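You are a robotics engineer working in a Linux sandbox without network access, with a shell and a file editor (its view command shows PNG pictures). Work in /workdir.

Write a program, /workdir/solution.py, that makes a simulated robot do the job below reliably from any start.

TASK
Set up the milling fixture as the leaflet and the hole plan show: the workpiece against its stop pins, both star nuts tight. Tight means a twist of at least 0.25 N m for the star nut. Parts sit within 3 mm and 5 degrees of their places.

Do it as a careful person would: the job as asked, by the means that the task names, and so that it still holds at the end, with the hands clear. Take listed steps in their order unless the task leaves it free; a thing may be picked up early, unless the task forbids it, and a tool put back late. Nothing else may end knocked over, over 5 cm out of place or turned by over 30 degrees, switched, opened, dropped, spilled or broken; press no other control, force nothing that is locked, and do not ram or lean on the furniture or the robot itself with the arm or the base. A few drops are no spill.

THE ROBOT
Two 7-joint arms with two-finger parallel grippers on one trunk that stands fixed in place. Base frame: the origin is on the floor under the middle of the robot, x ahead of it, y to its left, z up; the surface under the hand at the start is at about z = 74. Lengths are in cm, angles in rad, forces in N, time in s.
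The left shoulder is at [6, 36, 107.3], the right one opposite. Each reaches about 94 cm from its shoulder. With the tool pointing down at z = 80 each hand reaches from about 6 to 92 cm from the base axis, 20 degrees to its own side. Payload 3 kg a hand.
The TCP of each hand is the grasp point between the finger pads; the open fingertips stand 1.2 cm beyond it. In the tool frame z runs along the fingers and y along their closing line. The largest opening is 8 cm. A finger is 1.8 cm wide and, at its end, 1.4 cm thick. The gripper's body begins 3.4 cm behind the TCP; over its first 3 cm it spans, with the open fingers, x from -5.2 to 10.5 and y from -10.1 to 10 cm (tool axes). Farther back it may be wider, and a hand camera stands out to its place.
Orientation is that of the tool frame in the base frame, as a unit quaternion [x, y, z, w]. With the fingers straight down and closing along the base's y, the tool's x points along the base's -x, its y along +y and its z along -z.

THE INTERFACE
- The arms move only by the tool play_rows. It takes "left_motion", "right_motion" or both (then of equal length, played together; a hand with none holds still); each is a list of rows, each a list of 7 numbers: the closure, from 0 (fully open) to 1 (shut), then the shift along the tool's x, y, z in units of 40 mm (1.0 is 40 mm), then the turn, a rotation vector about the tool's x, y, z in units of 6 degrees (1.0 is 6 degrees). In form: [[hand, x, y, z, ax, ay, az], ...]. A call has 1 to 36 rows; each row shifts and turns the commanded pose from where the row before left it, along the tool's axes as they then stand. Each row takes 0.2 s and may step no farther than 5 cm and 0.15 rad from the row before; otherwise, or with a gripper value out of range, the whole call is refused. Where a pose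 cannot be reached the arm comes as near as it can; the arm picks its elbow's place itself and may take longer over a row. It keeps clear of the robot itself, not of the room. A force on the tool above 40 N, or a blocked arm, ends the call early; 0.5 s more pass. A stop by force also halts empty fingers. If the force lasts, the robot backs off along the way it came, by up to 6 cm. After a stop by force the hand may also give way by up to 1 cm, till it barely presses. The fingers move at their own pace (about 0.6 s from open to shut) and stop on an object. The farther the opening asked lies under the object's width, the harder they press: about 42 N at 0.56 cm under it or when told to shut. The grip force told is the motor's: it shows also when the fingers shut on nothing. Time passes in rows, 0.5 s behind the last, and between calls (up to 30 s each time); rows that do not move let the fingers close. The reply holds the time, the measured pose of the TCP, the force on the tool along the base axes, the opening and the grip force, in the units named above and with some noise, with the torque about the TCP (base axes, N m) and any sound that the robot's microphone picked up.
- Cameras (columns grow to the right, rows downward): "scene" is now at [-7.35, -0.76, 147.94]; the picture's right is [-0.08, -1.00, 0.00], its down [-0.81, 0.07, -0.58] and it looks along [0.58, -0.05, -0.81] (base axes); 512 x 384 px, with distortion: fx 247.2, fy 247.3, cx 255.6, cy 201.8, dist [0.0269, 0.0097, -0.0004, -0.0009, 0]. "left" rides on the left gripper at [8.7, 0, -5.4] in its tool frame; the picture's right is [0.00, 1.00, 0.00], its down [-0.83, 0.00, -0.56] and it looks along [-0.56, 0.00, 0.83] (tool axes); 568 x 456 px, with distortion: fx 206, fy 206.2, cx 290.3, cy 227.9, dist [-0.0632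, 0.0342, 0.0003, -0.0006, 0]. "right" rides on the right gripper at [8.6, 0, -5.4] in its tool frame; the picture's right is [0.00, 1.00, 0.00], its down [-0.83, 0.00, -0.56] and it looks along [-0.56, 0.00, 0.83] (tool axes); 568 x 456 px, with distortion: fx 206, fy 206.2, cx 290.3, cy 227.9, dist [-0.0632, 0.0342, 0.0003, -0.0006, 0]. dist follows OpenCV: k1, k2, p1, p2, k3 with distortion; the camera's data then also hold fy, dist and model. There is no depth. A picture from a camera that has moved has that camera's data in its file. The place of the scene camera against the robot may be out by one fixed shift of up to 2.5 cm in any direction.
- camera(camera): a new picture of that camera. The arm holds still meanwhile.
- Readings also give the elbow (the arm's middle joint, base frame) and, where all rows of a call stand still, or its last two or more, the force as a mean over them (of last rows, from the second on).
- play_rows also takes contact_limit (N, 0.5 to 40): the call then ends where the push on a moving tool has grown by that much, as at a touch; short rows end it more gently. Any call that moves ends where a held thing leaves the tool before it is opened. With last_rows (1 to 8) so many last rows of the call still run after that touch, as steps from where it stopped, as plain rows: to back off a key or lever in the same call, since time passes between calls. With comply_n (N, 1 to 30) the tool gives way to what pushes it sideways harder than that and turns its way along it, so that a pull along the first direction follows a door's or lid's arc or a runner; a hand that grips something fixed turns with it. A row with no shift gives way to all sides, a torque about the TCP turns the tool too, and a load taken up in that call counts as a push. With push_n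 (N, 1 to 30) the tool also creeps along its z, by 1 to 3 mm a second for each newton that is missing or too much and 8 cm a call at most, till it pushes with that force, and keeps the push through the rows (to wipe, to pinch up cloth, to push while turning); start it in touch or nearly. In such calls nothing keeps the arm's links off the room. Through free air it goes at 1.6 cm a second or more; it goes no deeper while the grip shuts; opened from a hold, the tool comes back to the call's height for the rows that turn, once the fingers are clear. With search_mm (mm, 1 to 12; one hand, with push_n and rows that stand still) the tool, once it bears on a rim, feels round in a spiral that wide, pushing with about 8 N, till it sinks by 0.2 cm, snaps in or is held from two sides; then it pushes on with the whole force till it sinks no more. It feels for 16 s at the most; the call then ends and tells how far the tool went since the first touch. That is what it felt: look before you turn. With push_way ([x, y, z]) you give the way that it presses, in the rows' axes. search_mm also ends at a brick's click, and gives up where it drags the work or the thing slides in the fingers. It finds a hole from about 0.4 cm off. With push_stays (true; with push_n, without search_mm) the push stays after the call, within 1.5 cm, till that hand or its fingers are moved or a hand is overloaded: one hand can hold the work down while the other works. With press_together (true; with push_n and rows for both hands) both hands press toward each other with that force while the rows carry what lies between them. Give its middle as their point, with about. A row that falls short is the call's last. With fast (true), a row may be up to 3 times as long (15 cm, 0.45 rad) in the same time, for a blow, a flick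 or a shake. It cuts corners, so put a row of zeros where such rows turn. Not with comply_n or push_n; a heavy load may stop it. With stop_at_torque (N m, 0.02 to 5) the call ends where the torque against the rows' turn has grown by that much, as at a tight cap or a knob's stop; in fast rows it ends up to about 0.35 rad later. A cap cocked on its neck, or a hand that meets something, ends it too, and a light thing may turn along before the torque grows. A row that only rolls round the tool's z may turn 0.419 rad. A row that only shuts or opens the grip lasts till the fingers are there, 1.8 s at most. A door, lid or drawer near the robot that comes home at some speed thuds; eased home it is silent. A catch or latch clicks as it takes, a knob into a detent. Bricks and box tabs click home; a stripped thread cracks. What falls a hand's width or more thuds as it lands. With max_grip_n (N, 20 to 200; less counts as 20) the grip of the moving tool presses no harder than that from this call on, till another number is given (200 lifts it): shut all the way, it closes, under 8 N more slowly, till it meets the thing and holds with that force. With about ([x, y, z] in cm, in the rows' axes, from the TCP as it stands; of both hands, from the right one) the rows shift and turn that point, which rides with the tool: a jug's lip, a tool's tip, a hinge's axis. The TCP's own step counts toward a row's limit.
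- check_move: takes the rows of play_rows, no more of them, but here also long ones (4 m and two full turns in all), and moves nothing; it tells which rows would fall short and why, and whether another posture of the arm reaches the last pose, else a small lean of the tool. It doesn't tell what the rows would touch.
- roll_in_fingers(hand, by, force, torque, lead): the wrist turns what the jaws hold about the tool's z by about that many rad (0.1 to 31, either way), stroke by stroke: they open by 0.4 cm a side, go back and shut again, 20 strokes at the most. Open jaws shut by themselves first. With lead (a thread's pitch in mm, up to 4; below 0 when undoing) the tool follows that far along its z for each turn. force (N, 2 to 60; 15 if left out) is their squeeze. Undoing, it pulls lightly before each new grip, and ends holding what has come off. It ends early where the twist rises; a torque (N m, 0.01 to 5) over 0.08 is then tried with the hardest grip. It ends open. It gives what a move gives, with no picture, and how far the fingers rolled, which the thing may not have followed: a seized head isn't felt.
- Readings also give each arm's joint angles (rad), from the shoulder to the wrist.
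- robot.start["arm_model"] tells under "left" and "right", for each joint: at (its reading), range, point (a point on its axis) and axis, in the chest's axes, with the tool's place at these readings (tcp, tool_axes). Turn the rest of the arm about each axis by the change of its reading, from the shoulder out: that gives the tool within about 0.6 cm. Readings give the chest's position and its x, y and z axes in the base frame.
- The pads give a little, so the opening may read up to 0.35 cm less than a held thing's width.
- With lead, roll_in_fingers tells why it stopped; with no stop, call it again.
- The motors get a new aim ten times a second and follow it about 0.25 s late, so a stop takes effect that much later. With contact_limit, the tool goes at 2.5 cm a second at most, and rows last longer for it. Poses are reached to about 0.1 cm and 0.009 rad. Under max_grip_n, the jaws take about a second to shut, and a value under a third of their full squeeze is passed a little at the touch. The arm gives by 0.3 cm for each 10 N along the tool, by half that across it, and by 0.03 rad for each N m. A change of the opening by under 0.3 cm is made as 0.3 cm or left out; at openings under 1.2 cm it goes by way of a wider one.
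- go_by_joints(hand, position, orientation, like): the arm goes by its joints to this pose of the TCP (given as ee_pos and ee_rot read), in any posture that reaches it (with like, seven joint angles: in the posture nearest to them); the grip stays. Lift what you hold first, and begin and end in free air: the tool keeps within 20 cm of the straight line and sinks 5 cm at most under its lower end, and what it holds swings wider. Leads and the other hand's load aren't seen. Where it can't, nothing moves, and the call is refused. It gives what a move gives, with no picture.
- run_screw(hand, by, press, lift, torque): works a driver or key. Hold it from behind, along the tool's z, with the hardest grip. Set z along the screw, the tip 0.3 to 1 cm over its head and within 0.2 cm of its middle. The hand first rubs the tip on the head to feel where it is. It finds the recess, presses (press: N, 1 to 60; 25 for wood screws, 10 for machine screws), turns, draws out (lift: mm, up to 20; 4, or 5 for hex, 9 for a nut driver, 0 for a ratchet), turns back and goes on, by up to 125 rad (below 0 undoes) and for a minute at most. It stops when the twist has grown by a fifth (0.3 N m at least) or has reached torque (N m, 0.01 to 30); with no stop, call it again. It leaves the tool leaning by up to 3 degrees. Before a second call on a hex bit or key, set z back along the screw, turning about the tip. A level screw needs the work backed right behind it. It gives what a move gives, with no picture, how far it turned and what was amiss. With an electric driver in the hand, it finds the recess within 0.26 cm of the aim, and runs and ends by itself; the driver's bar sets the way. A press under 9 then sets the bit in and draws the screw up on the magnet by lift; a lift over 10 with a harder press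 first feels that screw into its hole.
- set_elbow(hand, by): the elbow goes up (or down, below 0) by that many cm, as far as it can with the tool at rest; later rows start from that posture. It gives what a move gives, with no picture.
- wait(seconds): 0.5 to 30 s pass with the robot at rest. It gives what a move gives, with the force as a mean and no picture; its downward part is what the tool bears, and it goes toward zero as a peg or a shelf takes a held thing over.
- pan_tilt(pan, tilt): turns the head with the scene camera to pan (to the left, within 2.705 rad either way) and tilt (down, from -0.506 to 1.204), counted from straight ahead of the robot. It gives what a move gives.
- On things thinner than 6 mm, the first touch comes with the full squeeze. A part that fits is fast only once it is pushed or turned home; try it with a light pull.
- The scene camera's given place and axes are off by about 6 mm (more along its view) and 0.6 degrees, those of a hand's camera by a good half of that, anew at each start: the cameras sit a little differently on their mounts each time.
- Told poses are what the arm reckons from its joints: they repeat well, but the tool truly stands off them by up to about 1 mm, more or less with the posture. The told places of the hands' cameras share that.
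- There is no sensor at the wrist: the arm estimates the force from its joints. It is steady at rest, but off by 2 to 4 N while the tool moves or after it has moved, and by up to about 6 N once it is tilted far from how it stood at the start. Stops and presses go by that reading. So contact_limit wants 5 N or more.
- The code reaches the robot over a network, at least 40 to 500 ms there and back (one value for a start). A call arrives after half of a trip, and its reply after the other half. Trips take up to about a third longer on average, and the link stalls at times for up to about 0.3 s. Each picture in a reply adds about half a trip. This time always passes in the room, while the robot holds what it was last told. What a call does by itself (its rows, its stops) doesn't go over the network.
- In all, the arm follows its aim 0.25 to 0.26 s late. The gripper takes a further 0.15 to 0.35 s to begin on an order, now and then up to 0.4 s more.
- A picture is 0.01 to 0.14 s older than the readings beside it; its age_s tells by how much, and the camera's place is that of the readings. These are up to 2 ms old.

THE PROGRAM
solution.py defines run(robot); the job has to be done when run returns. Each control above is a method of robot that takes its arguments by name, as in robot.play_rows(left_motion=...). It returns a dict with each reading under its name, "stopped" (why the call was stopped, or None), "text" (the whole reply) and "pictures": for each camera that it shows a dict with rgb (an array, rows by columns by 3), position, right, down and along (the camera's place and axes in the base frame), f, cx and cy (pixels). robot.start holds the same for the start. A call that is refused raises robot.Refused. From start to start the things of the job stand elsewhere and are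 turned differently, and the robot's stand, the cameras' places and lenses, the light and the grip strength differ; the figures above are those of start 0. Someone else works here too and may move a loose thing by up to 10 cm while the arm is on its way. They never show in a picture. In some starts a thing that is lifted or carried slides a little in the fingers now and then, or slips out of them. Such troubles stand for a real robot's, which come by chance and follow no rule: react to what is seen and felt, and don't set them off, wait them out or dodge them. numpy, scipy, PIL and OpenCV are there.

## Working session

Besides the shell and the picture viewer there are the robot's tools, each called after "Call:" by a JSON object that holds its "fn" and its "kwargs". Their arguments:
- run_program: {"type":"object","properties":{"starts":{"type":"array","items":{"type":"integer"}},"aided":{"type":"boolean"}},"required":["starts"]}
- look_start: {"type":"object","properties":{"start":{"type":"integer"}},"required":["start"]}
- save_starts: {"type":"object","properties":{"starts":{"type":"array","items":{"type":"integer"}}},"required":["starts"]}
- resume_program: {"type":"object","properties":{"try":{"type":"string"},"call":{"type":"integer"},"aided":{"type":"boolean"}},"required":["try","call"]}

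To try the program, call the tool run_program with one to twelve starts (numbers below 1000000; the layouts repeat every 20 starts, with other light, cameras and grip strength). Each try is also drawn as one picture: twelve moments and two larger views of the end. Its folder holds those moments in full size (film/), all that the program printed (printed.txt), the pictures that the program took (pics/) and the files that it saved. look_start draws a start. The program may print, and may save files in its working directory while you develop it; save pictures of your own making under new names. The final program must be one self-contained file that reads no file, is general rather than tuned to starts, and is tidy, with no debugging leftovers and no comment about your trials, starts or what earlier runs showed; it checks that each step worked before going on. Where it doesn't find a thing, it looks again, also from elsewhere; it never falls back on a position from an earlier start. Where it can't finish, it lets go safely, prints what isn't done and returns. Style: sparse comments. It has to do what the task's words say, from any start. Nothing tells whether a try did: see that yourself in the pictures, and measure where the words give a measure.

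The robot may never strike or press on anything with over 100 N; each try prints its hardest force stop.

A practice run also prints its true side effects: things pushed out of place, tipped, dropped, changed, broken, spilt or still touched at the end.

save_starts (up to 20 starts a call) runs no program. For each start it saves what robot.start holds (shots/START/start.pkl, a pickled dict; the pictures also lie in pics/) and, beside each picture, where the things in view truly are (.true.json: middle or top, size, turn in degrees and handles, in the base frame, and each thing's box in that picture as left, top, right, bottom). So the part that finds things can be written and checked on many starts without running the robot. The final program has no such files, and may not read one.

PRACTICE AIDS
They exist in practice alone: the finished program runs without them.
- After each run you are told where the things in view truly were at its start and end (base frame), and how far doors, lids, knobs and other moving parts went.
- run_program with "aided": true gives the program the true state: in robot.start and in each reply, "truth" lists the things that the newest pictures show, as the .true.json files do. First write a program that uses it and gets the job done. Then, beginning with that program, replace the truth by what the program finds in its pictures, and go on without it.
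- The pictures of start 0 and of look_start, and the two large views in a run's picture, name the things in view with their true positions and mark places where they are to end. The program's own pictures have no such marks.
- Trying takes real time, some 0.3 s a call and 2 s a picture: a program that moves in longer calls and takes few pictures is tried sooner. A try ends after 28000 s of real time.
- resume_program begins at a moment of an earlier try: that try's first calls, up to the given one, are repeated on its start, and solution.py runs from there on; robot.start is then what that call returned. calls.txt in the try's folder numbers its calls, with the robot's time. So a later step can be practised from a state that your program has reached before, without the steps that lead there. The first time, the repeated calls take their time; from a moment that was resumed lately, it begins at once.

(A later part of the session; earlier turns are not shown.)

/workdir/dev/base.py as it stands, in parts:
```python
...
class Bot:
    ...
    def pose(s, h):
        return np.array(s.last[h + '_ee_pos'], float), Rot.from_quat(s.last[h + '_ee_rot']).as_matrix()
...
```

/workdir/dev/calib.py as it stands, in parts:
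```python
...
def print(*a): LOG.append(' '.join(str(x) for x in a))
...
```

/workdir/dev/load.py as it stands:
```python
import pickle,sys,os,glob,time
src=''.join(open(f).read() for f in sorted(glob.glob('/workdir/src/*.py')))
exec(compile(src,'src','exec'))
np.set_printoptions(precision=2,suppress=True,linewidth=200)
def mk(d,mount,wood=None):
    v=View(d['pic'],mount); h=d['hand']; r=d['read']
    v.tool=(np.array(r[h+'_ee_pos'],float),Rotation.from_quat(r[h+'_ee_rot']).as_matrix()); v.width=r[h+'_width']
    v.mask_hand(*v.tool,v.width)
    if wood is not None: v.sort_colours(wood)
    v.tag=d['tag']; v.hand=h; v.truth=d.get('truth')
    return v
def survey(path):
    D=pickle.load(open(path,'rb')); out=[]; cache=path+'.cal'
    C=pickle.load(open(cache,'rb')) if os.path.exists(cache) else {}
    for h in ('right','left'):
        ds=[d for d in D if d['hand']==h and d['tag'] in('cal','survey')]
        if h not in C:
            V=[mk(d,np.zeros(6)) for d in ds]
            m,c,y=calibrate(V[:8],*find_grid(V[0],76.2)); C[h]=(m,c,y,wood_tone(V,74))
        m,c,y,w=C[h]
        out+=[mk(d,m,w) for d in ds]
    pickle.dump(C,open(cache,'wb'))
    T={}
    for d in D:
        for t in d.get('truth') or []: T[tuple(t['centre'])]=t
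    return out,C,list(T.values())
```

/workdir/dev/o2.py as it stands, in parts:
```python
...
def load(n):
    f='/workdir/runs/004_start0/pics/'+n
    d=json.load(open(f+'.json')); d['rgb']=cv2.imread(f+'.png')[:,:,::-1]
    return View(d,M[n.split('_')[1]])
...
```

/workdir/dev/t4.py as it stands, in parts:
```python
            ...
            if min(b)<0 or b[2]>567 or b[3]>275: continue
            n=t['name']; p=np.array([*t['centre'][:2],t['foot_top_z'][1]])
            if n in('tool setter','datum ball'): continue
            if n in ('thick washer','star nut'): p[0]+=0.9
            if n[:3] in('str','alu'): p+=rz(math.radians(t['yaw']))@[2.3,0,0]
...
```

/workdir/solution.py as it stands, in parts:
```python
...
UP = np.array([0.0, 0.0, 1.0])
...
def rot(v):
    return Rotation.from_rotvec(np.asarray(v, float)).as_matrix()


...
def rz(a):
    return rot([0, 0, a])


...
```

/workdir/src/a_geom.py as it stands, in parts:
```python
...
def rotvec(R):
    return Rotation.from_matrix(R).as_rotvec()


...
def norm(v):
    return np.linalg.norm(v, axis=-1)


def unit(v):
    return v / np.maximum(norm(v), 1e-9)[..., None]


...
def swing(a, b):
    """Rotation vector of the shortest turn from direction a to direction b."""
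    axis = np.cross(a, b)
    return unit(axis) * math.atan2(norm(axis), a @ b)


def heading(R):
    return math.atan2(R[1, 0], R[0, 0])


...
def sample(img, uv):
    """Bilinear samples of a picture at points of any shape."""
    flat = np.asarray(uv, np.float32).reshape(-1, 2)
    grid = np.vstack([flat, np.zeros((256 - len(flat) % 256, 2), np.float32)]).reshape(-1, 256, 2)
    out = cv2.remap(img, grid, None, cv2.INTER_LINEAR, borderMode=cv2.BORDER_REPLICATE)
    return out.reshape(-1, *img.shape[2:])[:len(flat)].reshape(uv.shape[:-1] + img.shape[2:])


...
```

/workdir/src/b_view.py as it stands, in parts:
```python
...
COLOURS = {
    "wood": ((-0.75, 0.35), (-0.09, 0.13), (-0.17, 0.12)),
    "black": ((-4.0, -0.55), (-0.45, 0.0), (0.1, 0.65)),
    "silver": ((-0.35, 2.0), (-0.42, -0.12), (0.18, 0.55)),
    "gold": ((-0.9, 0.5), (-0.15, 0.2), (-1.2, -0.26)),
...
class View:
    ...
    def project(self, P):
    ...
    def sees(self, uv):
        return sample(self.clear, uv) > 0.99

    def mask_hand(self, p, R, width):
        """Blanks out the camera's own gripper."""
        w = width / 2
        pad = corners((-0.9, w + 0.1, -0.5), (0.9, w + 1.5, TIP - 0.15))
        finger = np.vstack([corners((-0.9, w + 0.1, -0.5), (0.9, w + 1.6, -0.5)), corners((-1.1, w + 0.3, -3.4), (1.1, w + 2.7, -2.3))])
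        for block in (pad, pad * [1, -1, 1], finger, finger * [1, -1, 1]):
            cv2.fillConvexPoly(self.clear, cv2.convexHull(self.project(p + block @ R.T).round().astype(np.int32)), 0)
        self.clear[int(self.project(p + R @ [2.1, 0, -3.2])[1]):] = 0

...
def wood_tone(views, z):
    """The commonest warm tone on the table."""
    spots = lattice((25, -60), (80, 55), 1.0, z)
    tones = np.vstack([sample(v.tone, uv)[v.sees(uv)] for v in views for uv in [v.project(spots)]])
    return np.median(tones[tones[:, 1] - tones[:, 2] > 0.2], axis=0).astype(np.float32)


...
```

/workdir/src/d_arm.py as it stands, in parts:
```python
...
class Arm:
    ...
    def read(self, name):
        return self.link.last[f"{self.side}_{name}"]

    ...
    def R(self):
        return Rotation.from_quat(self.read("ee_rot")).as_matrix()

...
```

View /workdir/v/a.png

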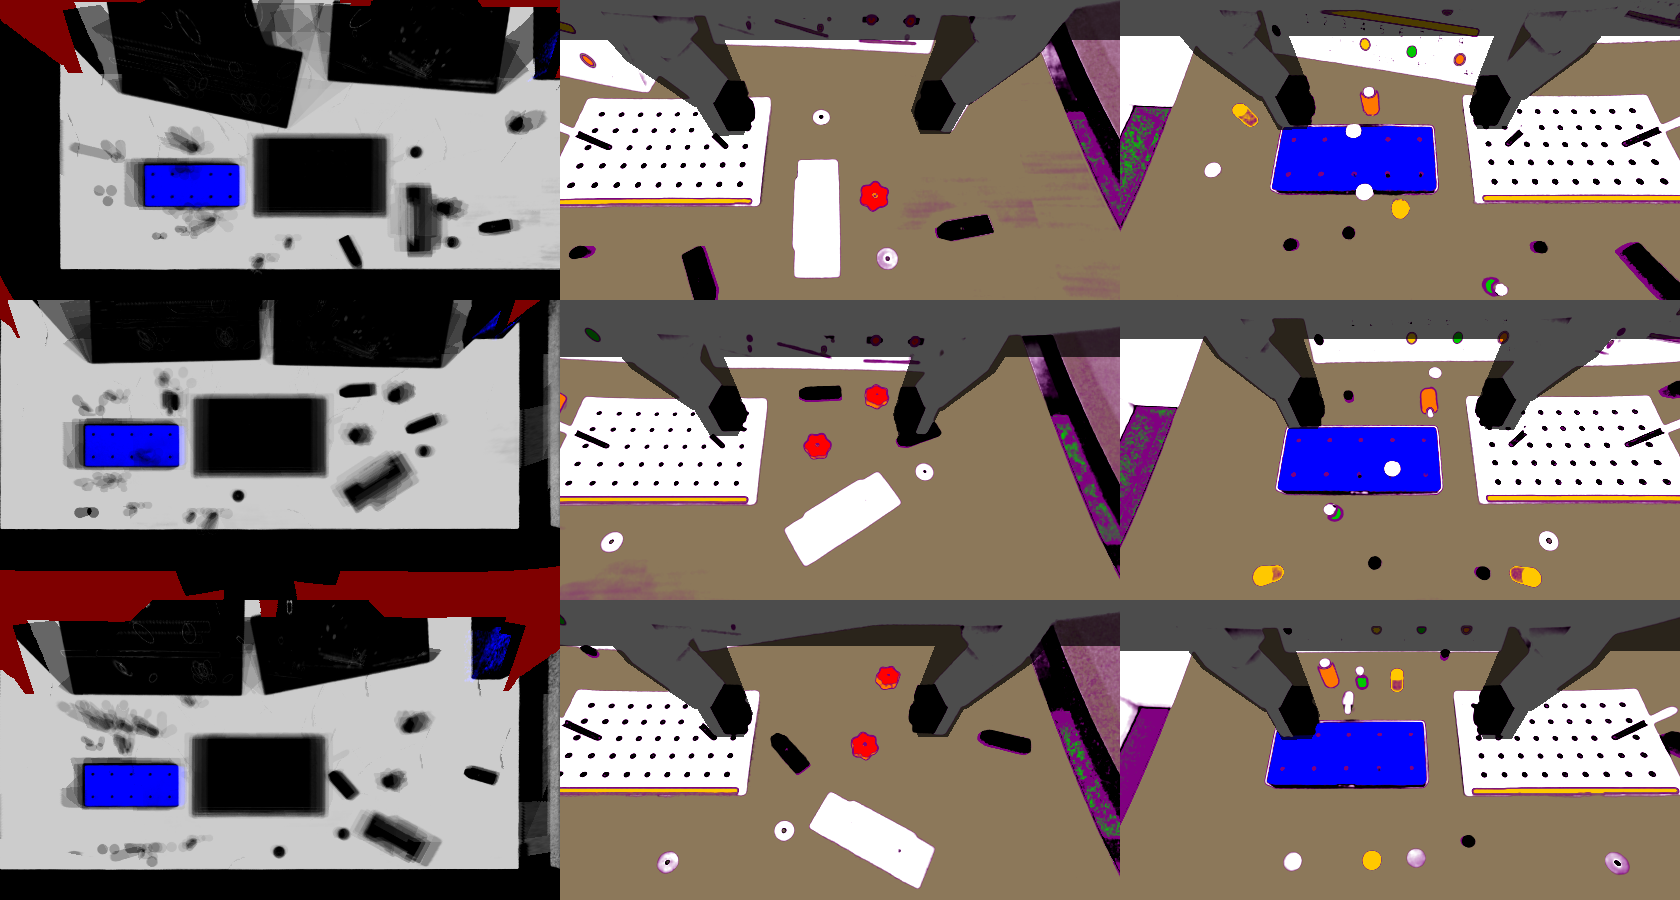

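```bash
cd /workdir; python3 - <<'E'
s=open('src/b_view.py').read()
s=s.replace('"wood": ((-0.75, 0.35), (-0.09, 0.13), (-0.17, 0.12))','"wood": ((-0.9, 0.5), (-0.14, 0.14), (-0.18, 0.12))')
s=s.replace('"black": ((-4.0, -0.55), (-0.45, 0.0), (0.1, 0.65))','"black": ((-4.0, -0.55), (-0.45, 0.0), (0.05, 0.65))')
s=s.replace('"silver": ((-0.35, 2.0), (-0.42, -0.12), (0.18, 0.55))','"silver": ((-0.35, 2.0), (-0.42, -0.06), (0.18, 0.55))')
open('src/b_view.py','w').write(s)
E
cat > src/c_parts.py <<'E'


def ring(r, lobes=0.0, at=0.0):
    a = np.linspace(0, 2 * math.pi, 36 if lobes else 12 + 4 * round(3 * r), endpoint=False)
    return (r + lobes * np.cos(6 * a))[:, None] * np.c_[np.cos(a), np.sin(a)] + [at, 0]


def mirrored(half, step):
    """Evenly spaced points round a polygon, given its corners on one side of the x axis."""
    points = np.array(half + [(x, -y) for x, y in half[::-1]] + half[:1], float)
    run = np.r_[0, np.cumsum(norm(np.diff(points, axis=0)))]
    s = np.linspace(0, run[-1], round(run[-1] / step), endpoint=False)
    return np.c_[np.interp(s, run, points[:, 0]), np.interp(s, run, points[:, 1])]


def lifted(xy, z):
    return np.c_[xy, np.full(len(xy), z)]


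def outward(outline):
    along = unit(np.roll(outline, -1, 0) - np.roll(outline, 1, 0))
    return lifted(along[:, ::-1] * [1, -1], 0.0)


class Shape:
    """A stack of prisms (outline, bottom, top, colour) about z, with bores (outline, height, facing) and a ball."""

    def __init__(self, name, prisms, bores=(), ball=None, period=0.0):
        self.name, self.prisms, self.ball, self.period = name, prisms, ball, period
        self.height = sum(ball) if ball else prisms[-1][2]
        outline, self.grip_low, self.grip_high, self.colour = max(prisms, key=lambda q: norm(q[0]).max())
        self.radius, self.width = norm(outline).max(), np.ptp(outline[:, 1])
        self.centre = UP * (self.grip_low + self.grip_high) / 2
        rims, skin = [], []
        for outline, z0, z1, colour in prisms:
            side = outward(outline)
            rims += [np.hstack([lifted(outline, z), side, lifted(0 * outline, way), side]) for z, way in ((z0, -1), (z1, 1))]
            for z, way in ((z0, -1), (z1, 1)):
                inner = np.vstack([outline[::2] - 0.25 * side[::2, :2], outline[1::3] * 0.65])
                skin += [(*p, z, 0, 0, way, colour) for p in inner if all(norm(p - b.mean(0)) > np.ptp(b) * 0 + np.ptp(b[:, 1]) / 2 + 0.15 for b, _, _ in bores)]
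            skin += [(*p, z0 + (z1 - z0) * s, *n, colour) for s in (0.25, 0.75) for p, n in zip(outline[::2], side[::2])]
        rims += [np.hstack([lifted(b, z), lifted(0 * b, way), lifted(0 * b, way), outward(b)]) for b, z, way in bores]
        rims = np.vstack(rims)
        rims = rims[~self.contains(rims[:, :3] + 0.05 * rims[:, 6:9], -0.05)]
        self.rim, self.rim_side, self.rim_face = rims[:, :3], rims[:, 3:6], rims[:, 6:9]
        self.rim_along = np.cross(UP, rims[:, 9:])
        self.skin, self.skin_out = np.hsplit(np.array([q[:6] for q in skin]), 2)
        self.skin_colour = np.array([q[6] for q in skin])
        self.cloud = np.vstack([self.rim, self.skin, UP * self.height])

    def contains(self, P, margin=0.04):
        a, r, z = np.arctan2(P[..., 1], P[..., 0]), np.hypot(P[..., 0], P[..., 1]), P[..., 2]
        inside = norm(P - UP * self.ball[0]) < self.ball[1] - margin if self.ball else np.zeros(r.shape, bool)
        for outline, z0, z1, _ in self.prisms:
            reach = np.interp(a, np.arctan2(outline[:, 1], outline[:, 0]), norm(outline), period=2 * math.pi)
            inside |= (z > z0 + 0.01) & (z < z1 - 0.01) & (r < reach - margin)
        return inside

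    def shows(self, P, eye):
        steps = np.array([0.2, 0.5, 0.9, 1.4, 2.0, 2.8, 4.0])[:, None, None]
        return ~self.contains(P + steps * unit(eye - P)).any(0)

    def edges(self, eye):
        """Points and directions of the edges seen from eye, and whether each bounds the part."""
        side, face = (((eye - self.rim) * n).sum(1) > 0 for n in (self.rim_side, self.rim_face))
        points, along, bounds = [self.rim[side | face]], [self.rim_along[side | face]], [(side != face)[side | face]]
        for outline, z0, z1, _ in self.prisms:
            facing = ((eye[:2] - outline) * outward(outline)[:, :2]).sum(1)
            for i in np.flatnonzero(facing * np.roll(facing, 1) < 0):
                z = np.arange(z0 + 0.2, z1 - 0.1, 0.3)
                points.append(np.c_[np.tile(outline[i if abs(facing[i]) < abs(facing[i - 1]) else i - 1], (len(z), 1)), z])
                along.append(np.tile(UP, (len(z), 1)))
                bounds.append(z > -1)
        if self.ball:
            toward = unit(eye - UP * self.ball[0])
            spokes = lifted(ring(1.0), 0.0) @ rot(swing(UP, toward)).T
            points.append(UP * self.ball[0] + self.ball[1] * spokes)
            along.append(np.cross(toward, spokes))
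            bounds.append(spokes[:, 0] < 2)
        points, along, bounds = (np.concatenate(q) for q in (points, along, bounds))
        keep = self.shows(points, eye)
        return points[keep], along[keep], bounds[keep]


def pin(name, r, top, colour, *more, **options):
    return Shape(name, [(ring(0.47), 0.0, SHANK, ""), (ring(r), SHANK, top, colour), *more], **options)


PAD = pin("rest pad", 0.9, 2.67, "black")
STOP = pin("stop pin", 1.05, 3.87, "silver")
HEEL = pin("heel post", 1.1, 4.5, "gold")
SETTER = pin("tool setter", 1.35, 4.8, "orange", (ring(0.9), 4.8, 5.4, "silver"))
BALL = pin("datum ball", 1.0, 2.7, "green", (ring(0.35), 2.7, 3.5, ""), ball=(4.2, 0.75))
WASHER = Shape("washer", [(ring(1.3), 0.0, 0.8, "silver")], [(ring(0.5), 0.8, 1), (ring(0.5), 0.0, -1)])
NUT = Shape("star nut", [(ring(1.0), 0.0, 0.8, ""), (ring(1.83, 0.22), 0.8, 2.2, "red")], [(ring(0.5), 2.2, 1)], period=math.pi / 3)
CLAMP = Shape("strap clamp", [(mirrored([(4.2, 1.4), (-2.1, 1.4), (-3.6, 0.65)], 0.45), 0.0, 1.2, "black")],
              [(ring(0.53), 1.2, 1), (ring(0.53), 0.0, -1)], period=2 * math.pi)
WORK = Shape("workpiece", [(mirrored([(7.9, 2.8), (-7.9, 2.8)], 0.7), 0.0, 1.8, "silver"),
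                           (mirrored([(4.7, 2.4), (4.3, 2.8), (-4.3, 2.8), (-4.7, 2.4)], 0.7), 1.8, 3.4, "silver")],
             [(ring(1.6), 3.4, 1), (ring(0.45, at=3.4), 3.4, 1), (ring(0.45, at=-3.4), 3.4, 1)], period=math.pi)
PINS = (PAD, STOP, HEEL, SETTER, BALL)


class Part:
    """A shape at a pose; what lies under floor is hidden."""

    def __init__(self, shape, p, R, floor=0.0):
        self.shape, self.p, self.R, self.floor, self.score = shape, np.array(p, float), R, floor, 0.0

    @property
    def centre(self):
        return self.p + self.R @ self.shape.centre

    @property
    def cloud(self):
        return self.p + self.shape.cloud @ self.R.T

    @property
    def tilt(self):
        return math.acos(np.clip(self.R[2, 2], -1, 1))

    def edges(self, view):
        """Edge points in the room, their pixels, their normals in the picture and their weights."""
        points, along, bounds = self.shape.edges((view.p - self.p) @ self.R)
        P = self.p + points @ self.R.T
        uv = view.project(P)
        run = view.project(P + 0.05 * along @ self.R.T) - uv
        keep = view.sees(uv) & (P[:, 2] > self.floor - 0.1)
        weight = np.minimum(norm(run) * norm(P - view.p) / (0.05 * view.focal[0]), 1) * np.where(bounds, 1.0, 0.6)
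        return P[keep], uv[keep], unit(run[keep])[:, ::-1] * [1, -1], weight[keep]

    def colour_match(self, view, shifts):
        """Sum of the colour's match over the visible skin for each shift, and the number of points."""
        shape, eye = self.shape, (view.p - self.p) @ self.R
        facing = (unit(eye - shape.skin) * shape.skin_out).sum(1) > 0.3
        mirror = (shape.skin_colour == "silver") & (shape.skin_out @ self.R[2] < 0.5)
        facing &= (shape.skin_colour != "") & ~mirror & shape.shows(shape.skin, eye)
        uv = view.project(self.p + shape.skin[facing] @ self.R.T + shifts[:, None])
        seen, colours = view.sees(uv), shape.skin_colour[facing]
        match = sum((sample(view.colour[c], uv) * seen * (colours == c)).sum(1) for c in set(colours))
        return match + np.zeros(len(shifts)), seen.sum(1)

    def rough_score(self, views, shifts):
        """How well the part would match the pictures after each of these shifts."""
        edge, weights, match, count = np.zeros((4, len(shifts)))
        for view in views:
            P, _, normal, weight = self.edges(view)
            uv = view.project(P + shifts[:, None])
            a, b = sample(view.smooth, uv + 1.5 * normal), sample(view.smooth, uv - 1.5 * normal)
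            edge += np.minimum(norm(np.log(a / b)) / 0.5, 1) @ weight
            weights += weight.sum()
            match, count = np.add((match, count), self.colour_match(view, shifts))
        return edge / (weights + 5) * match / (count + 3)

    def measure(self, view, reach):
        """Offsets of the picture's edges from the part's, their strength, and their change with the pose."""
        P, uv, normal, weight = self.edges(view)
        scale = view.focal[0] / norm(self.centre - view.p)
        s = np.linspace(-1, 1, 21) * max(reach * scale, 1.5)
        line = uv[:, None] + s[:, None] * normal[:, None]
        a, b = sample(view.smooth, line + 0.7 * normal[:, None]), sample(view.smooth, line - 0.7 * normal[:, None])
        slope = norm(a - b)
        rows = np.arange(len(P))
        k = (slope * np.exp(-(s / s[-1]) ** 2)).argmax(1).clip(1, 19)
        for _ in range(3):
            k = (k + np.sign(slope[rows, k + 1] - slope[rows, k - 1]).astype(int) * (np.maximum(slope[rows, k + 1], slope[rows, k - 1]) > slope[rows, k])).clip(1, 19)
        before, peak, after = slope[rows, k - 1], slope[rows, k], slope[rows, k + 1]
        offset = s[k] + (s[1] - s[0]) * np.clip((after - before) / (2 * np.maximum(2 * peak - before - after, 1e-3)), -1, 1)
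        strength = np.clip(norm(np.log(a[rows, k] / b[rows, k])) / 0.15 - 0.3, 0, 1) * (peak >= np.maximum(before, after))
        J = np.stack([((view.project(P + 0.01 * e) - uv) * normal).sum(1) / 0.01 for e in np.eye(3)], 1)
        slack = 0.4 + 0.035 * scale
        return offset / slack, strength, weight, np.hstack([J, np.cross(P - self.centre, J)]) / slack

    def fit(self, views, freedom, axes=np.eye(3), reach=0.35):
        """Draws the part onto its edges; freedom is the spread allowed along and about the axes."""
        basis = np.kron(np.eye(2), axes) * freedom
        moved = np.zeros(6)
        for span, soft in ((reach, 3.0), (0.7 * reach, 2.0), (0.2, 1.2), (0.15, 0.8), (0.15, 0.8)):
            offset, strength, weight, J = (np.concatenate(q) for q in zip(*(self.measure(view, span) for view in views)))
            J, step = J @ basis, np.zeros(6)
            for _ in range(3):
                w = 0.5 * strength * weight / (1 + ((offset - J @ step) / soft) ** 2)
                step = np.linalg.solve((J.T * w) @ J + np.eye(6), (J.T * w) @ offset - moved)
            moved += step
            shift, turn = np.split(basis @ step, 2)
            centre, self.R = self.centre + shift, rot(turn) @ self.R
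            self.p = centre - self.R @ self.shape.centre
        self.score = self.judge(views)
        return self

    def judge(self, views):
        """How well the part matches the pictures where it is, from 0 to 1."""
        edge = weights = match = count = 0.0
        for view in views:
            offset, strength, weight, _ = self.measure(view, 0.15)
            edge, weights = edge + (strength * np.exp(-offset ** 2 / 2)) @ weight, weights + weight.sum()
            m, n = self.colour_match(view, np.zeros((1, 3)))
            match, count = match + m[0], count + n[0]
        return edge / (weights + 3) * match / (count + 1)
E
cat >> dev/load.py <<'E'
KIND={'rest pad':PAD,'stop pin':STOP,'heel post':HEEL,'tool setter':SETTER,'datum ball':BALL,'thick washer':WASHER,'star nut':NUT,'strap clamp':CLAMP,'aluminium workpiece':WORK}
def true_part(t):
    sh=KIND[t['name']]; R=rz(math.radians(t['yaw'])); c=np.array(t['centre'],float)
    p=np.array([c[0],c[1],t['foot_top_z'][0]])
    if sh is CLAMP: p=p+R@[-0.3,0,0]
    return Part(sh,p,R)
def crop(v,parts,half=None,size=200):
    c=v.project(parts[0].centre); half=half or (parts[0].shape.radius+1.6)*206/norm(parts[0].centre-v.p)
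    k=size/2/half; M=np.array([[k,0,size/2-k*c[0]],[0,k,size/2-k*c[1]]])
    im=cv2.warpAffine((v.rgb-8).astype(np.uint8)[...,::-1],M,(size,size),flags=cv2.INTER_CUBIC)
    for q in parts:
        for uv in q.edges(v)[1]: cv2.circle(im,tuple(((uv*k+M[:,2])*16).astype(int)),14,(255,0,255),-1,cv2.LINE_AA,4)
    return np.ascontiguousarray(im[::-1,::-1])
def sheet(ims,n=8,name='a'):
    ims=list(ims)
    while len(ims)%n: ims.append(ims[0]*0)
    cv2.imwrite(f'/workdir/v/{name}.png',np.vstack([np.hstack(ims[j:j+n]) for j in range(0,len(ims),n)]))
def label(im,t): cv2.putText(im,t,(2,12),0,0.42,(0,255,255)); return im
E
python3 - <<'E'
exec(open('/workdir/dev/load.py').read())
ims=[]
V,C,T=survey(f'runs/006_start1/data.pkl')
for t in T:
    if t['name'] not in KIND: print(t); continue
    q=true_part(t); p0=q.p.copy(); q.p+=[0.15,-0.1,0]
    vs=sorted([v for v in V if v.sees(v.project(q.centre))],key=lambda v:norm(v.p-q.centre))[:5]
    t0=time.time(); q.fit(vs,[.5,.5,.5,.1,.1,.2]); t1=time.time(); r=q.rough_score(vs,np.zeros((1,3)))
    print(t['name'],t['tilt'],q.p-p0,round(math.degrees(q.tilt),1),round(math.degrees(heading(q.R))-t['yaw'],1),round(q.score,2),r,len(vs),round(t1-t0,3))
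    ims+=[label(crop(v,[q]),t['name']) for v in vs[:2]]
sheet(ims)
E
```

```text
rest pad 0 [ 0.08 -0.05  0.04] 1.3 0.3 0.58 [0.8] 2 0.011
rest pad 0 [-0.03 -0.06  0.02] 1.3 1.8 0.42 [0.68] 5 0.024
rest pad 0 [ 0.04 -0.01  0.1 ] 3.0 1.5 0.49 [0.71] 5 0.027
stop pin 0 [0.03 0.03 0.1 ] 1.9 1.6 0.44 [0.6] 3 0.015
stop pin 7 [ 0.12 -0.22  0.12] 4.6 1.2 0.46 [0.71] 5 0.025
stop pin 0 [0.07 0.02 0.11] 1.9 -2.8 0.59 [0.75] 5 0.024
heel post 0 [0.08 0.01 0.1 ] 2.8 -2.8 0.52 [0.61] 4 0.02
heel post 0 [-0.07 -0.15  0.11] 0.5 3.2 0.5 [0.69] 5 0.026
datum ball 0 [-0.06  0.02 -0.02] 2.4 3.0 0.36 [0.52] 5 0.037
tool setter 0 [0.16 0.06 0.03] 1.9 -1.3 0.55 [0.75] 5 0.031
aluminium workpiece 0 [-0.04 -0.17 -0.02] 0.7 -0.3 0.68 [0.81] 5 0.033
strap clamp 0 [ 0.02 -0.15 -0.05] 0.7 0.2 0.72 [0.89] 5 0.023
thick washer 0 [-0.05 -0.15 -0.08] 0.6 -1.1 0.68 [0.89] 5 0.021
strap clamp 0 [-0.07 -0.18 -0.02] 1.5 -0.1 0.61 [0.79] 5 0.023
thick washer 0 [ 0.03 -0.13 -0.02] 1.2 2.1 0.72 [0.91] 5 0.023
star nut 0 [ 0.05 -0.18 -0.  ] 1.4 0.7 0.61 [0.74] 5 0.03
```

View /workdir/v/a.png

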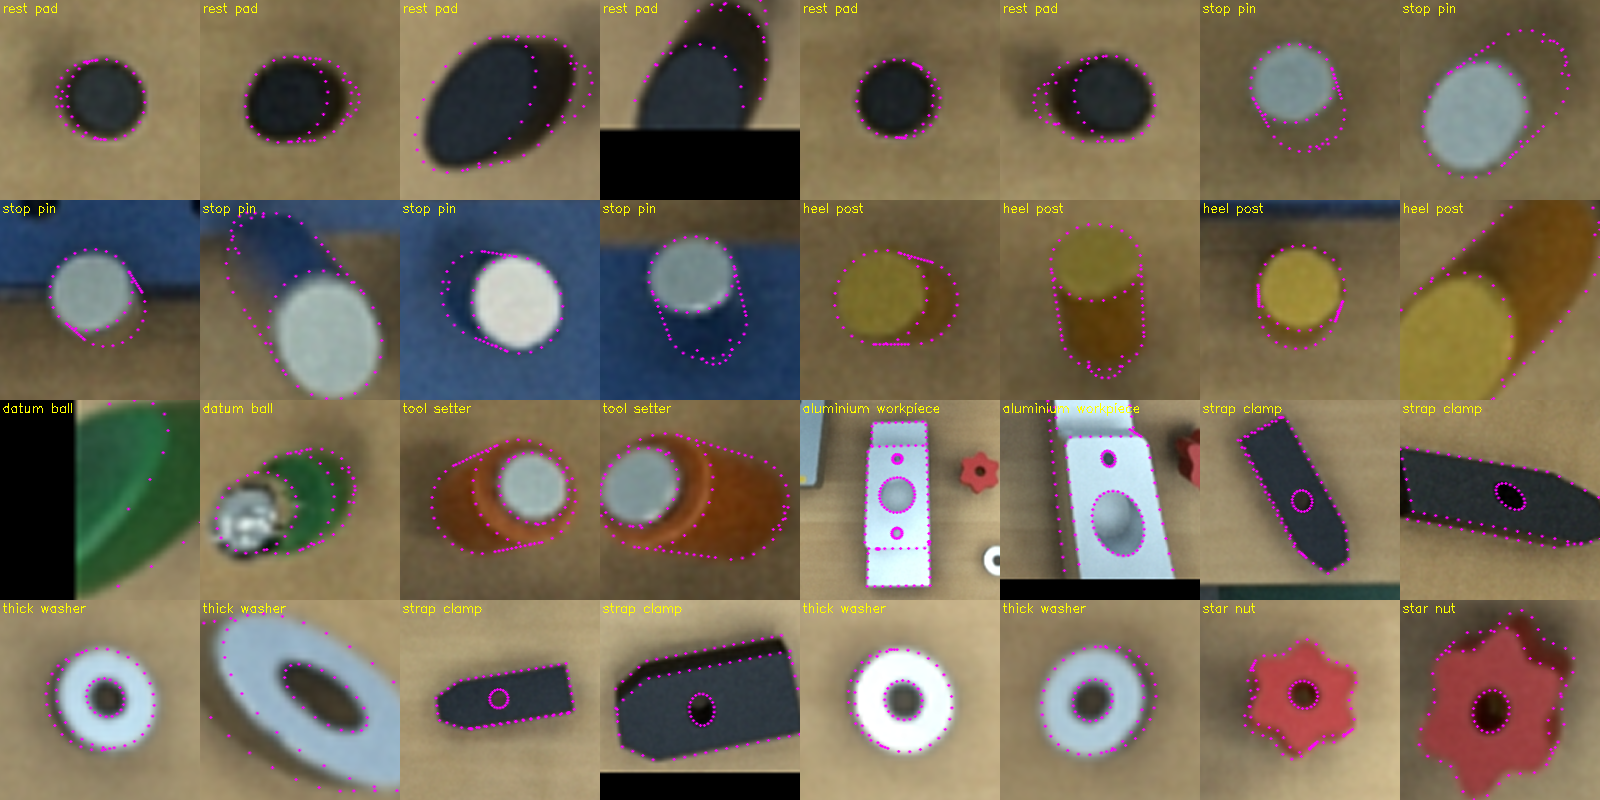

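```bash
cd /workdir; python3 - <<'E'
s=open('src/c_parts.py').read()
old=s[s.index('    def measure(self'):s.index('    def fit(self')]
new='''    def measure(self, view, reach):
        """Offsets of the picture's edges from the part's, their strength, and their change with the pose."""
        P, uv, normal, weight = self.edges(view)
        scale = view.scale(self.centre)
        s = np.linspace(-1, 1, 21) * max(reach * scale, 1.5)
        line = uv[:, None] + s[:, None] * normal[:, None]
        a, b = sample(view.smooth, line + 0.7 * normal[:, None]), sample(view.smooth, line - 0.7 * normal[:, None])
        slope = norm(a - b)
        crest = (slope[:, 1:-1] >= slope[:, :-2]) & (slope[:, 1:-1] >= slope[:, 2:])
        rows, k = np.arange(len(P)), 1 + (slope[:, 1:-1] * crest * np.exp(-(s[1:-1] / s[-1]) ** 2)).argmax(1)
        before, peak, after = slope[rows, k - 1], slope[rows, k], slope[rows, k + 1]
        offset = s[k] + (s[1] - s[0]) * np.clip((after - before) / np.maximum(4 * peak - 2 * before - 2 * after, 1e-3), -1, 1)
        strength = np.clip(norm(np.log(a[rows, k] / b[rows, k])) / 0.15 - 0.3, 0, 1) * crest.any(1)
        if reach <= 0.2:
            gap = (uv + offset[:, None] * normal)[:, None] - uv
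            nearer = np.abs((gap * normal).sum(-1)) < np.abs(offset)[:, None] - 0.5
            strength[(nearer & (norm(gap) < 0.25 * scale) & (np.abs(normal @ normal.T) > 0.85)).any(1)] = 0
        J = np.stack([((view.project(P + 0.01 * e) - uv) * normal).sum(1) / 0.01 for e in np.eye(3)], 1)
        slack = 0.4 + 0.035 * scale
        return offset / slack, strength, weight, np.hstack([J, np.cross(P - self.centre, J)]) / slack

'''
s=s.replace(old,new)
open('src/c_parts.py','w').write(s)
s=open('src/b_view.py').read()
s=s.replace('''    def mask_hand(''','''    def scale(self, P):
        """Pixels for each cm at a point."""
        return self.focal[0] / max((P - self.p) @ self.R[:, 2], 3.0)

    def mask_hand(''')
open('src/b_view.py','w').write(s)
E
cat > dev/t8.py <<'E'
exec(open('/workdir/dev/load.py').read())
D=pickle.load(open('runs/008_start0/data.pkl','rb'))
W={h:wood_tone([mk(d,d['mount']) for d in D if d['hand']==h and 'top' in d['tag']],74) for h in('left','right')}
N=dict(pad='rest pad',stop='stop pin',heel='heel post',work='aluminium workpiece',clamp='strap clamp',washer='thick washer',nut='star nut')
ims=[]
for i,d in enumerate(D):
    k,ph=d['tag'].split()
    if ph!='top': continue
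    vs={D[j]['tag'].split()[1]:mk(D[j],D[j]['mount'],W[d['hand']]) for j in range(i,min(i+8,len(D)))}
    a=vs['around']; ts=[t for t in vs['pre'].truth if t['name']==N[k]]
    if not ts: continue
    t=min(ts,key=lambda t:norm(np.array(t['centre'])-a.tool[0])); p0=true_part(t).p
    out=[]
    for names in (['top'],['pre'],['around'],['top','pre','around']):
        q=true_part(t); q.p+=[.1,.1,0]; q.fit([vs[n] for n in names],[.5,.5,0.01,0.001,0.001,.2]); out.append(f'{(q.p-p0)[:2]} {q.score:.2f}')
    f=Part(q.shape,q.p,q.R).fit([vs[n] for n in names],[.5,.5,.5,.1,.1,.2]); out.append(f'free {f.p-p0} {math.degrees(f.tilt):.1f}')
    print(k,*out)
    ims+=[label(crop(vs[n],[q]),f'{k} {n}') for n in ('pre','around')]
    tp,tR=a.tool; hp=tR.T@(q.p-tp); hR=tR.T@q.R; hp[1]=0; out=[]
    for n in ('shut','lifted','over','near'):
        v=vs[n]; tp,tR=v.tool
        g=Part(q.shape,tp+tR@hp,tR@hR).fit([v],[.3,.05,.3,.01,.15,.01],tR)
        out.append(f'{tR.T@(g.p-tp)-hp} {math.degrees(rotvec(tR.T@g.R@hR.T)[1]):.1f} s{g.score:.2f}')
        if n in('shut','near'): ims.append(label(crop(v,[g]),f'{k} {n}'))
    print('      ',*out)
sheet(ims)
E
python3 dev/t8.py
```

```text
pad [-0.07 -0.02] 0.74 [-0.07  0.01] 0.52 [0.21 0.09] 0.00 [-0.07 -0.01] 0.26 free [ 0.05  0.02 -0.07] 2.5
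       [-0.06 -0.   -0.03] -0.8 s0.02 [ 0.09 -0.03 -0.03] 2.3 s0.00 [ 0.04 -0.01 -0.07] 2.5 s0.12 [0.01 0.01 0.05] -0.7 s0.00
pad [ 0.08 -0.1 ] 0.81 [ 0.13 -0.11] 0.55 [ 0.12 -0.08] 0.41 [ 0.09 -0.09] 0.59 free [ 0.33 -0.09 -0.06] 4.9
       [-0.45 -0.    0.19] -2.8 s0.57 [-0.25 -0.01  0.26] 4.1 s0.64 [-0.42 -0.    0.24] -2.1 s0.74 [-0.38 -0.01  0.2 ] -1.3 s0.63
stop [ 0.07 -0.1 ] 0.44 [ 0.07 -0.01] 0.44 [ 0.09 -0.18] 0.46 [ 0.08 -0.06] 0.45 free [ 0.09 -0.2   0.03] 2.5
       [-0.23  0.05  0.01] -2.1 s0.51 [-0.31  0.05  0.09] -2.0 s0.66 [-0.22  0.06  0.07] -2.2 s0.58 [-0.2   0.03  0.02] -1.7 s0.61
pad [-0.01 -0.06] 0.68 [-0.   -0.07] 0.44 [ 0.21 -0.08] 0.61 [ 0.03 -0.07] 0.56 free [ 0.2  -0.08  0.06] 4.4
       [-0.31 -0.    0.1 ] -1.0 s0.53 [-0.37  0.04  0.18] 0.3 s0.71 [-0.4   0.03  0.17] -0.1 s0.72 [-0.35  0.04  0.24] -0.2 s0.58
stop [ 0.1  -0.01] 0.43 [ 0.01 -0.03] 0.46 [ 0.12 -0.02] 0.54 [ 0.08 -0.02] 0.51 free [ 0.28 -0.04 -0.06] 2.6
       [-0.27  0.01  0.1 ] -2.2 s0.59 [-0.24  0.02  0.06] -1.8 s0.74 [-0.3   0.04  0.12] -1.8 s0.76 [-0.16 -0.01  0.07] -1.5 s0.58
stop [0.08 0.02] 0.46 [-0.01 -0.04] 0.51 [ 0.07 -0.05] 0.51 [ 0.01 -0.04] 0.55 free [ 0.13 -0.06  0.01] 2.2
       [-0.26  0.02  0.08] -2.0 s0.52 [-0.26  0.01  0.08] -1.9 s0.62 [-0.24  0.    0.14] -1.8 s0.76 [-0.19  0.01 -0.12] -4.5 s0.39
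work [0.12 0.  ] 0.73 [ 0.07 -0.01] 0.69 [ 0.06 -0.01] 0.67 [ 0.08 -0.01] 0.72 free [ 0.09  0.01 -0.08] 0.2
       [-0.04 -0.04  0.06] 0.1 s0.77 [-0.01 -0.02  0.05] 0.1 s0.75 [ 0.1  -0.05  0.03] 0.1 s0.72 [ 0.1  -0.07  0.03] 0.1 s0.68
heel [ 0.06 -0.04] 0.63 [ 0.12 -0.05] 0.49 [ 0.13 -0.04] 0.52 [ 0.09 -0.04] 0.60 free [ 0.28 -0.05 -0.02] 2.7
       [-0.3   0.03  0.11] -2.0 s0.51 [-0.29  0.01  0.14] -1.4 s0.59 [-0.24  0.04  0.09] -1.5 s0.66 [-0.27  0.06  0.17] -1.7 s0.65
heel [ 0.04 -0.09] 0.65 [ 0.   -0.09] 0.48 [ 0.1  -0.08] 0.46 [ 0.03 -0.08] 0.55 free [ 0.29 -0.1  -0.03] 3.2
       [-0.19  0.02 -0.22] -5.1 s0.37 [-0.33  0.    0.09] -1.7 s0.65 [-0.28  0.03  0.13] -1.7 s0.70 [-0.2   0.05  0.14] -1.5 s0.35
clamp [0.1 0. ] 0.79 [ 0.07 -0.01] 0.73 [ 0.09 -0.02] 0.68 [ 0.09 -0.01] 0.77 free [ 0.08  0.02 -0.07] 1.4
       [-0.1  -0.07  0.09] -0.3 s0.73 [-0.03 -0.07  0.09] 0.1 s0.76 [-0.03 -0.07  0.04] 0.1 s0.56 [-0.03 -0.06  0.12] 0.1 s0.57
clamp [ 0.09 -0.03] 0.76 [ 0.1  -0.03] 0.71 [ 0.13 -0.1 ] 0.65 [ 0.11 -0.05] 0.73 free [ 0.06 -0.03 -0.08] 0.6
       [-0.02 -0.02  0.08] -0.1 s0.64 [0.1  0.01 0.09] -2.4 s0.01 [-0.01 -0.01 -0.06] 0.7 s0.01 [ 0.1  -0.    0.08] -4.2 s0.02
washer [ 0.15 -0.01] 0.76 [ 0.11 -0.07] 0.68 [ 0.08 -0.04] 0.62 [ 0.12 -0.03] 0.70 free [ 0.15  0.01 -0.08] 0.6
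       [-0.21 -0.06  0.15] -0.4 s0.61 [-0.2  -0.08  0.14] -0.9 s0.62 [-0.25  0.05  0.18] -0.2 s0.62 [-0.19 -0.04  0.15] -0.1 s0.65
washer [0.16 0.03] 0.76 [ 0.1  -0.05] 0.64 [ 0.03 -0.08] 0.65 [ 0.11 -0.02] 0.66 free [ 0.16  0.05 -0.14] 0.6
       [-0.16 -0.04  0.11] 0.3 s0.66 [-0.13 -0.06  0.05] -0.3 s0.51 [-0.23 -0.03  0.11] -0.5 s0.63 [-0.11 -0.03  0.11] 0.4 s0.57
nut [ 0.15 -0.01] 0.41 [ 0.14 -0.05] 0.41 [ 0.12 -0.02] 0.32 [ 0.15 -0.03] 0.40 free [ 0.16  0.01 -0.05] 1.0
       [ 0.3  -0.01  0.22] 4.2 s0.01 [ 0.   -0.01 -0.03] 0.0 s0.00 [ 0.2  -0.01  0.08] 4.3 s0.00 [ 0.06 -0.02 -0.11] 1.1 s0.00
```

View /workdir/v/a.png

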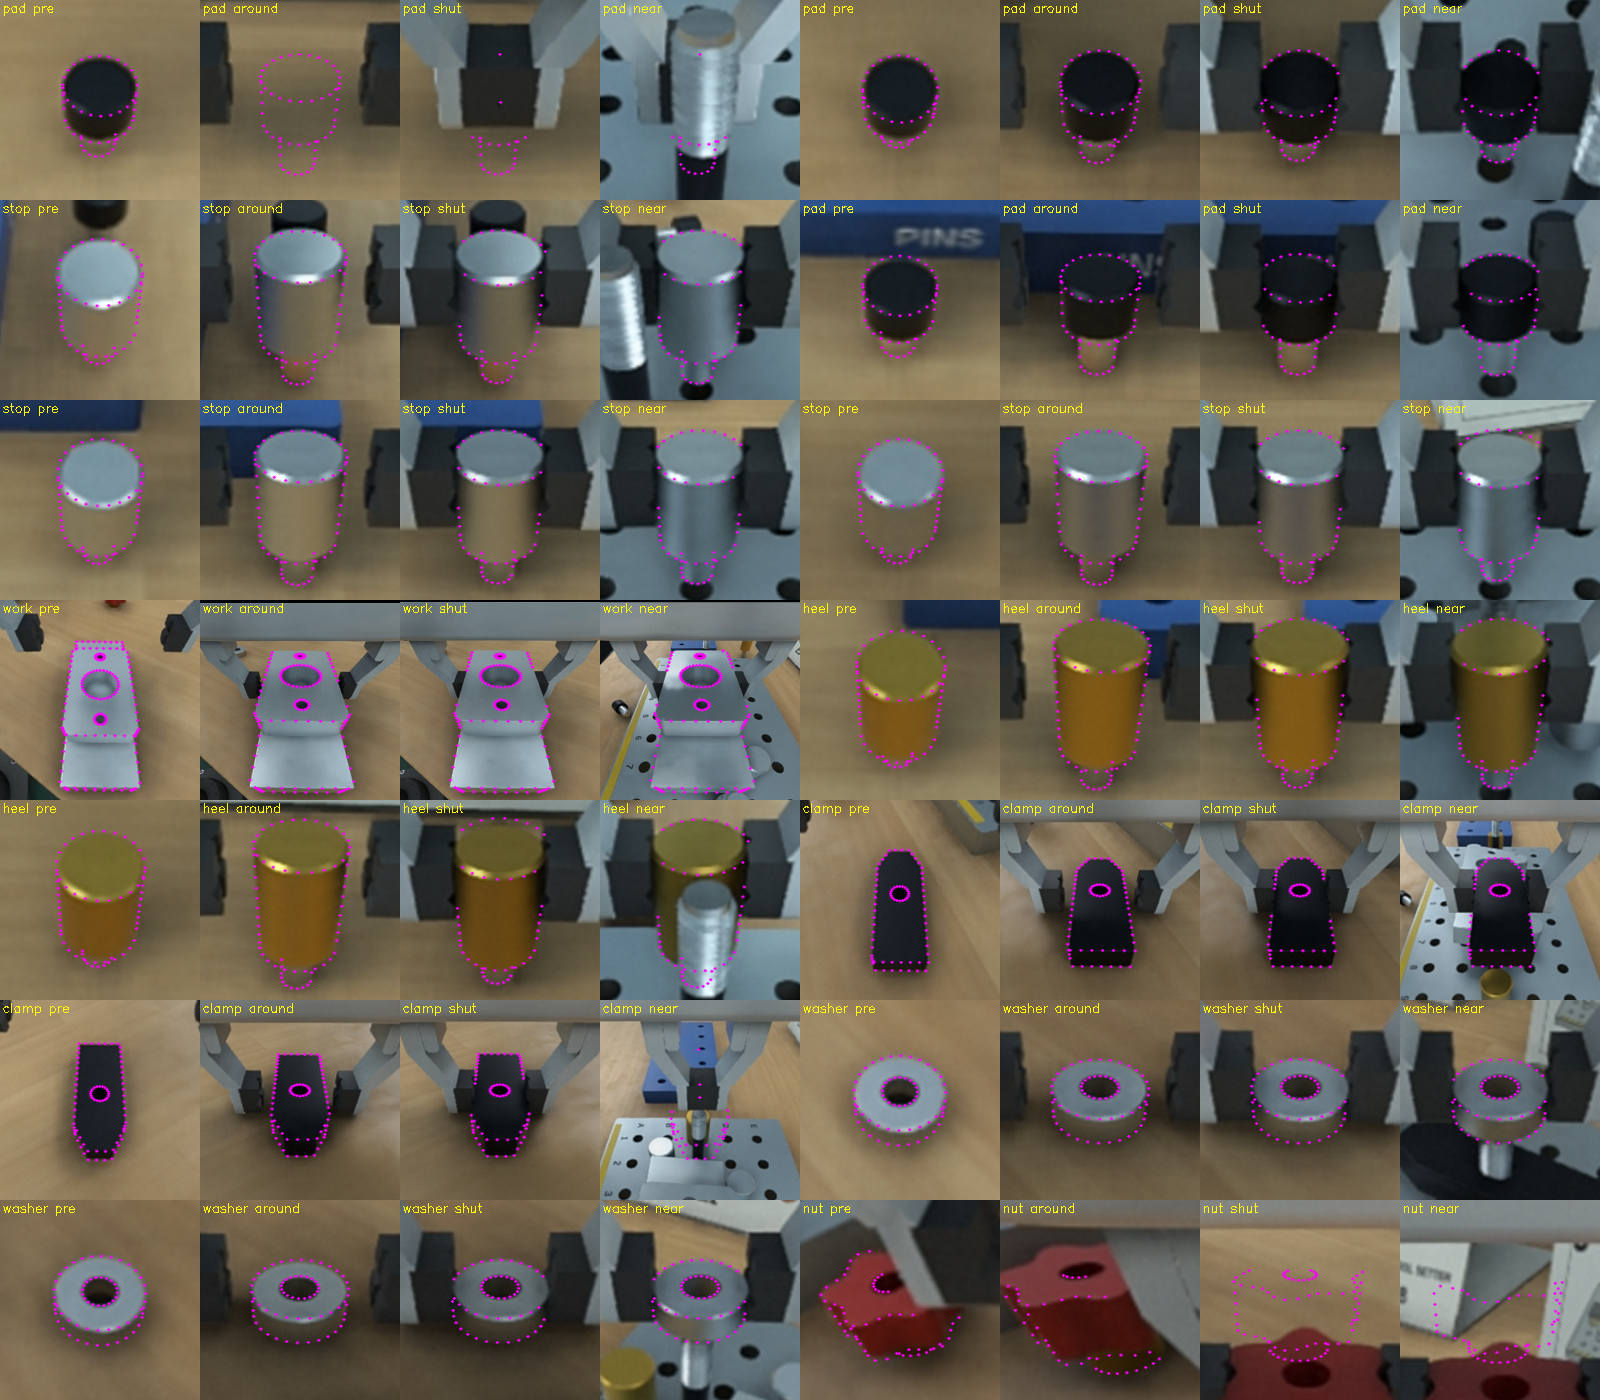

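```bash
cd /workdir; python3 - <<'E'
exec(open('/workdir/dev/load.py').read())
D=pickle.load(open('runs/008_start0/data.pkl','rb'))
W={h:wood_tone([mk(d,d['mount']) for d in D if d['hand']==h and 'top' in d['tag']],74) for h in('left','right')}
N=dict(pad='rest pad',stop='stop pin',heel='heel post',work='aluminium workpiece',clamp='strap clamp',washer='thick washer',nut='star nut')
ims=[];seen=set()
for i,d in list(enumerate(D))[::-1]:
    k,ph=d['tag'].split()
    if ph!='top' or k in seen or k in('work',): continue
    seen.add(k)
    vs={D[j]['tag'].split()[1]:mk(D[j],D[j]['mount'],W[d['hand']]) for j in range(i,min(i+8,len(D)))}
    a=vs['around']; ts=[t for t in vs['pre'].truth if t['name']==N[k]]
    t=min(ts,key=lambda t:norm(np.array(t['centre'])-a.tool[0]))
    q=true_part(t)
    if k=='nut': q=Part(NUT,[55.4,-30.8,74],rz(math.radians(161)))
    q.fit([vs['top']],[.5,.5,0.01,0.001,0.001,.2])
    ims.append([label(crop(vs[n],[q],size=290,half=(min(q.shape.radius,2.5)+.9)*vs[n].scale(q.centre)),f'{k} {n}') for n in ('top','pre','around')])
sheet(sum(ims,[]),6)
E
```

```text
(no output)
```

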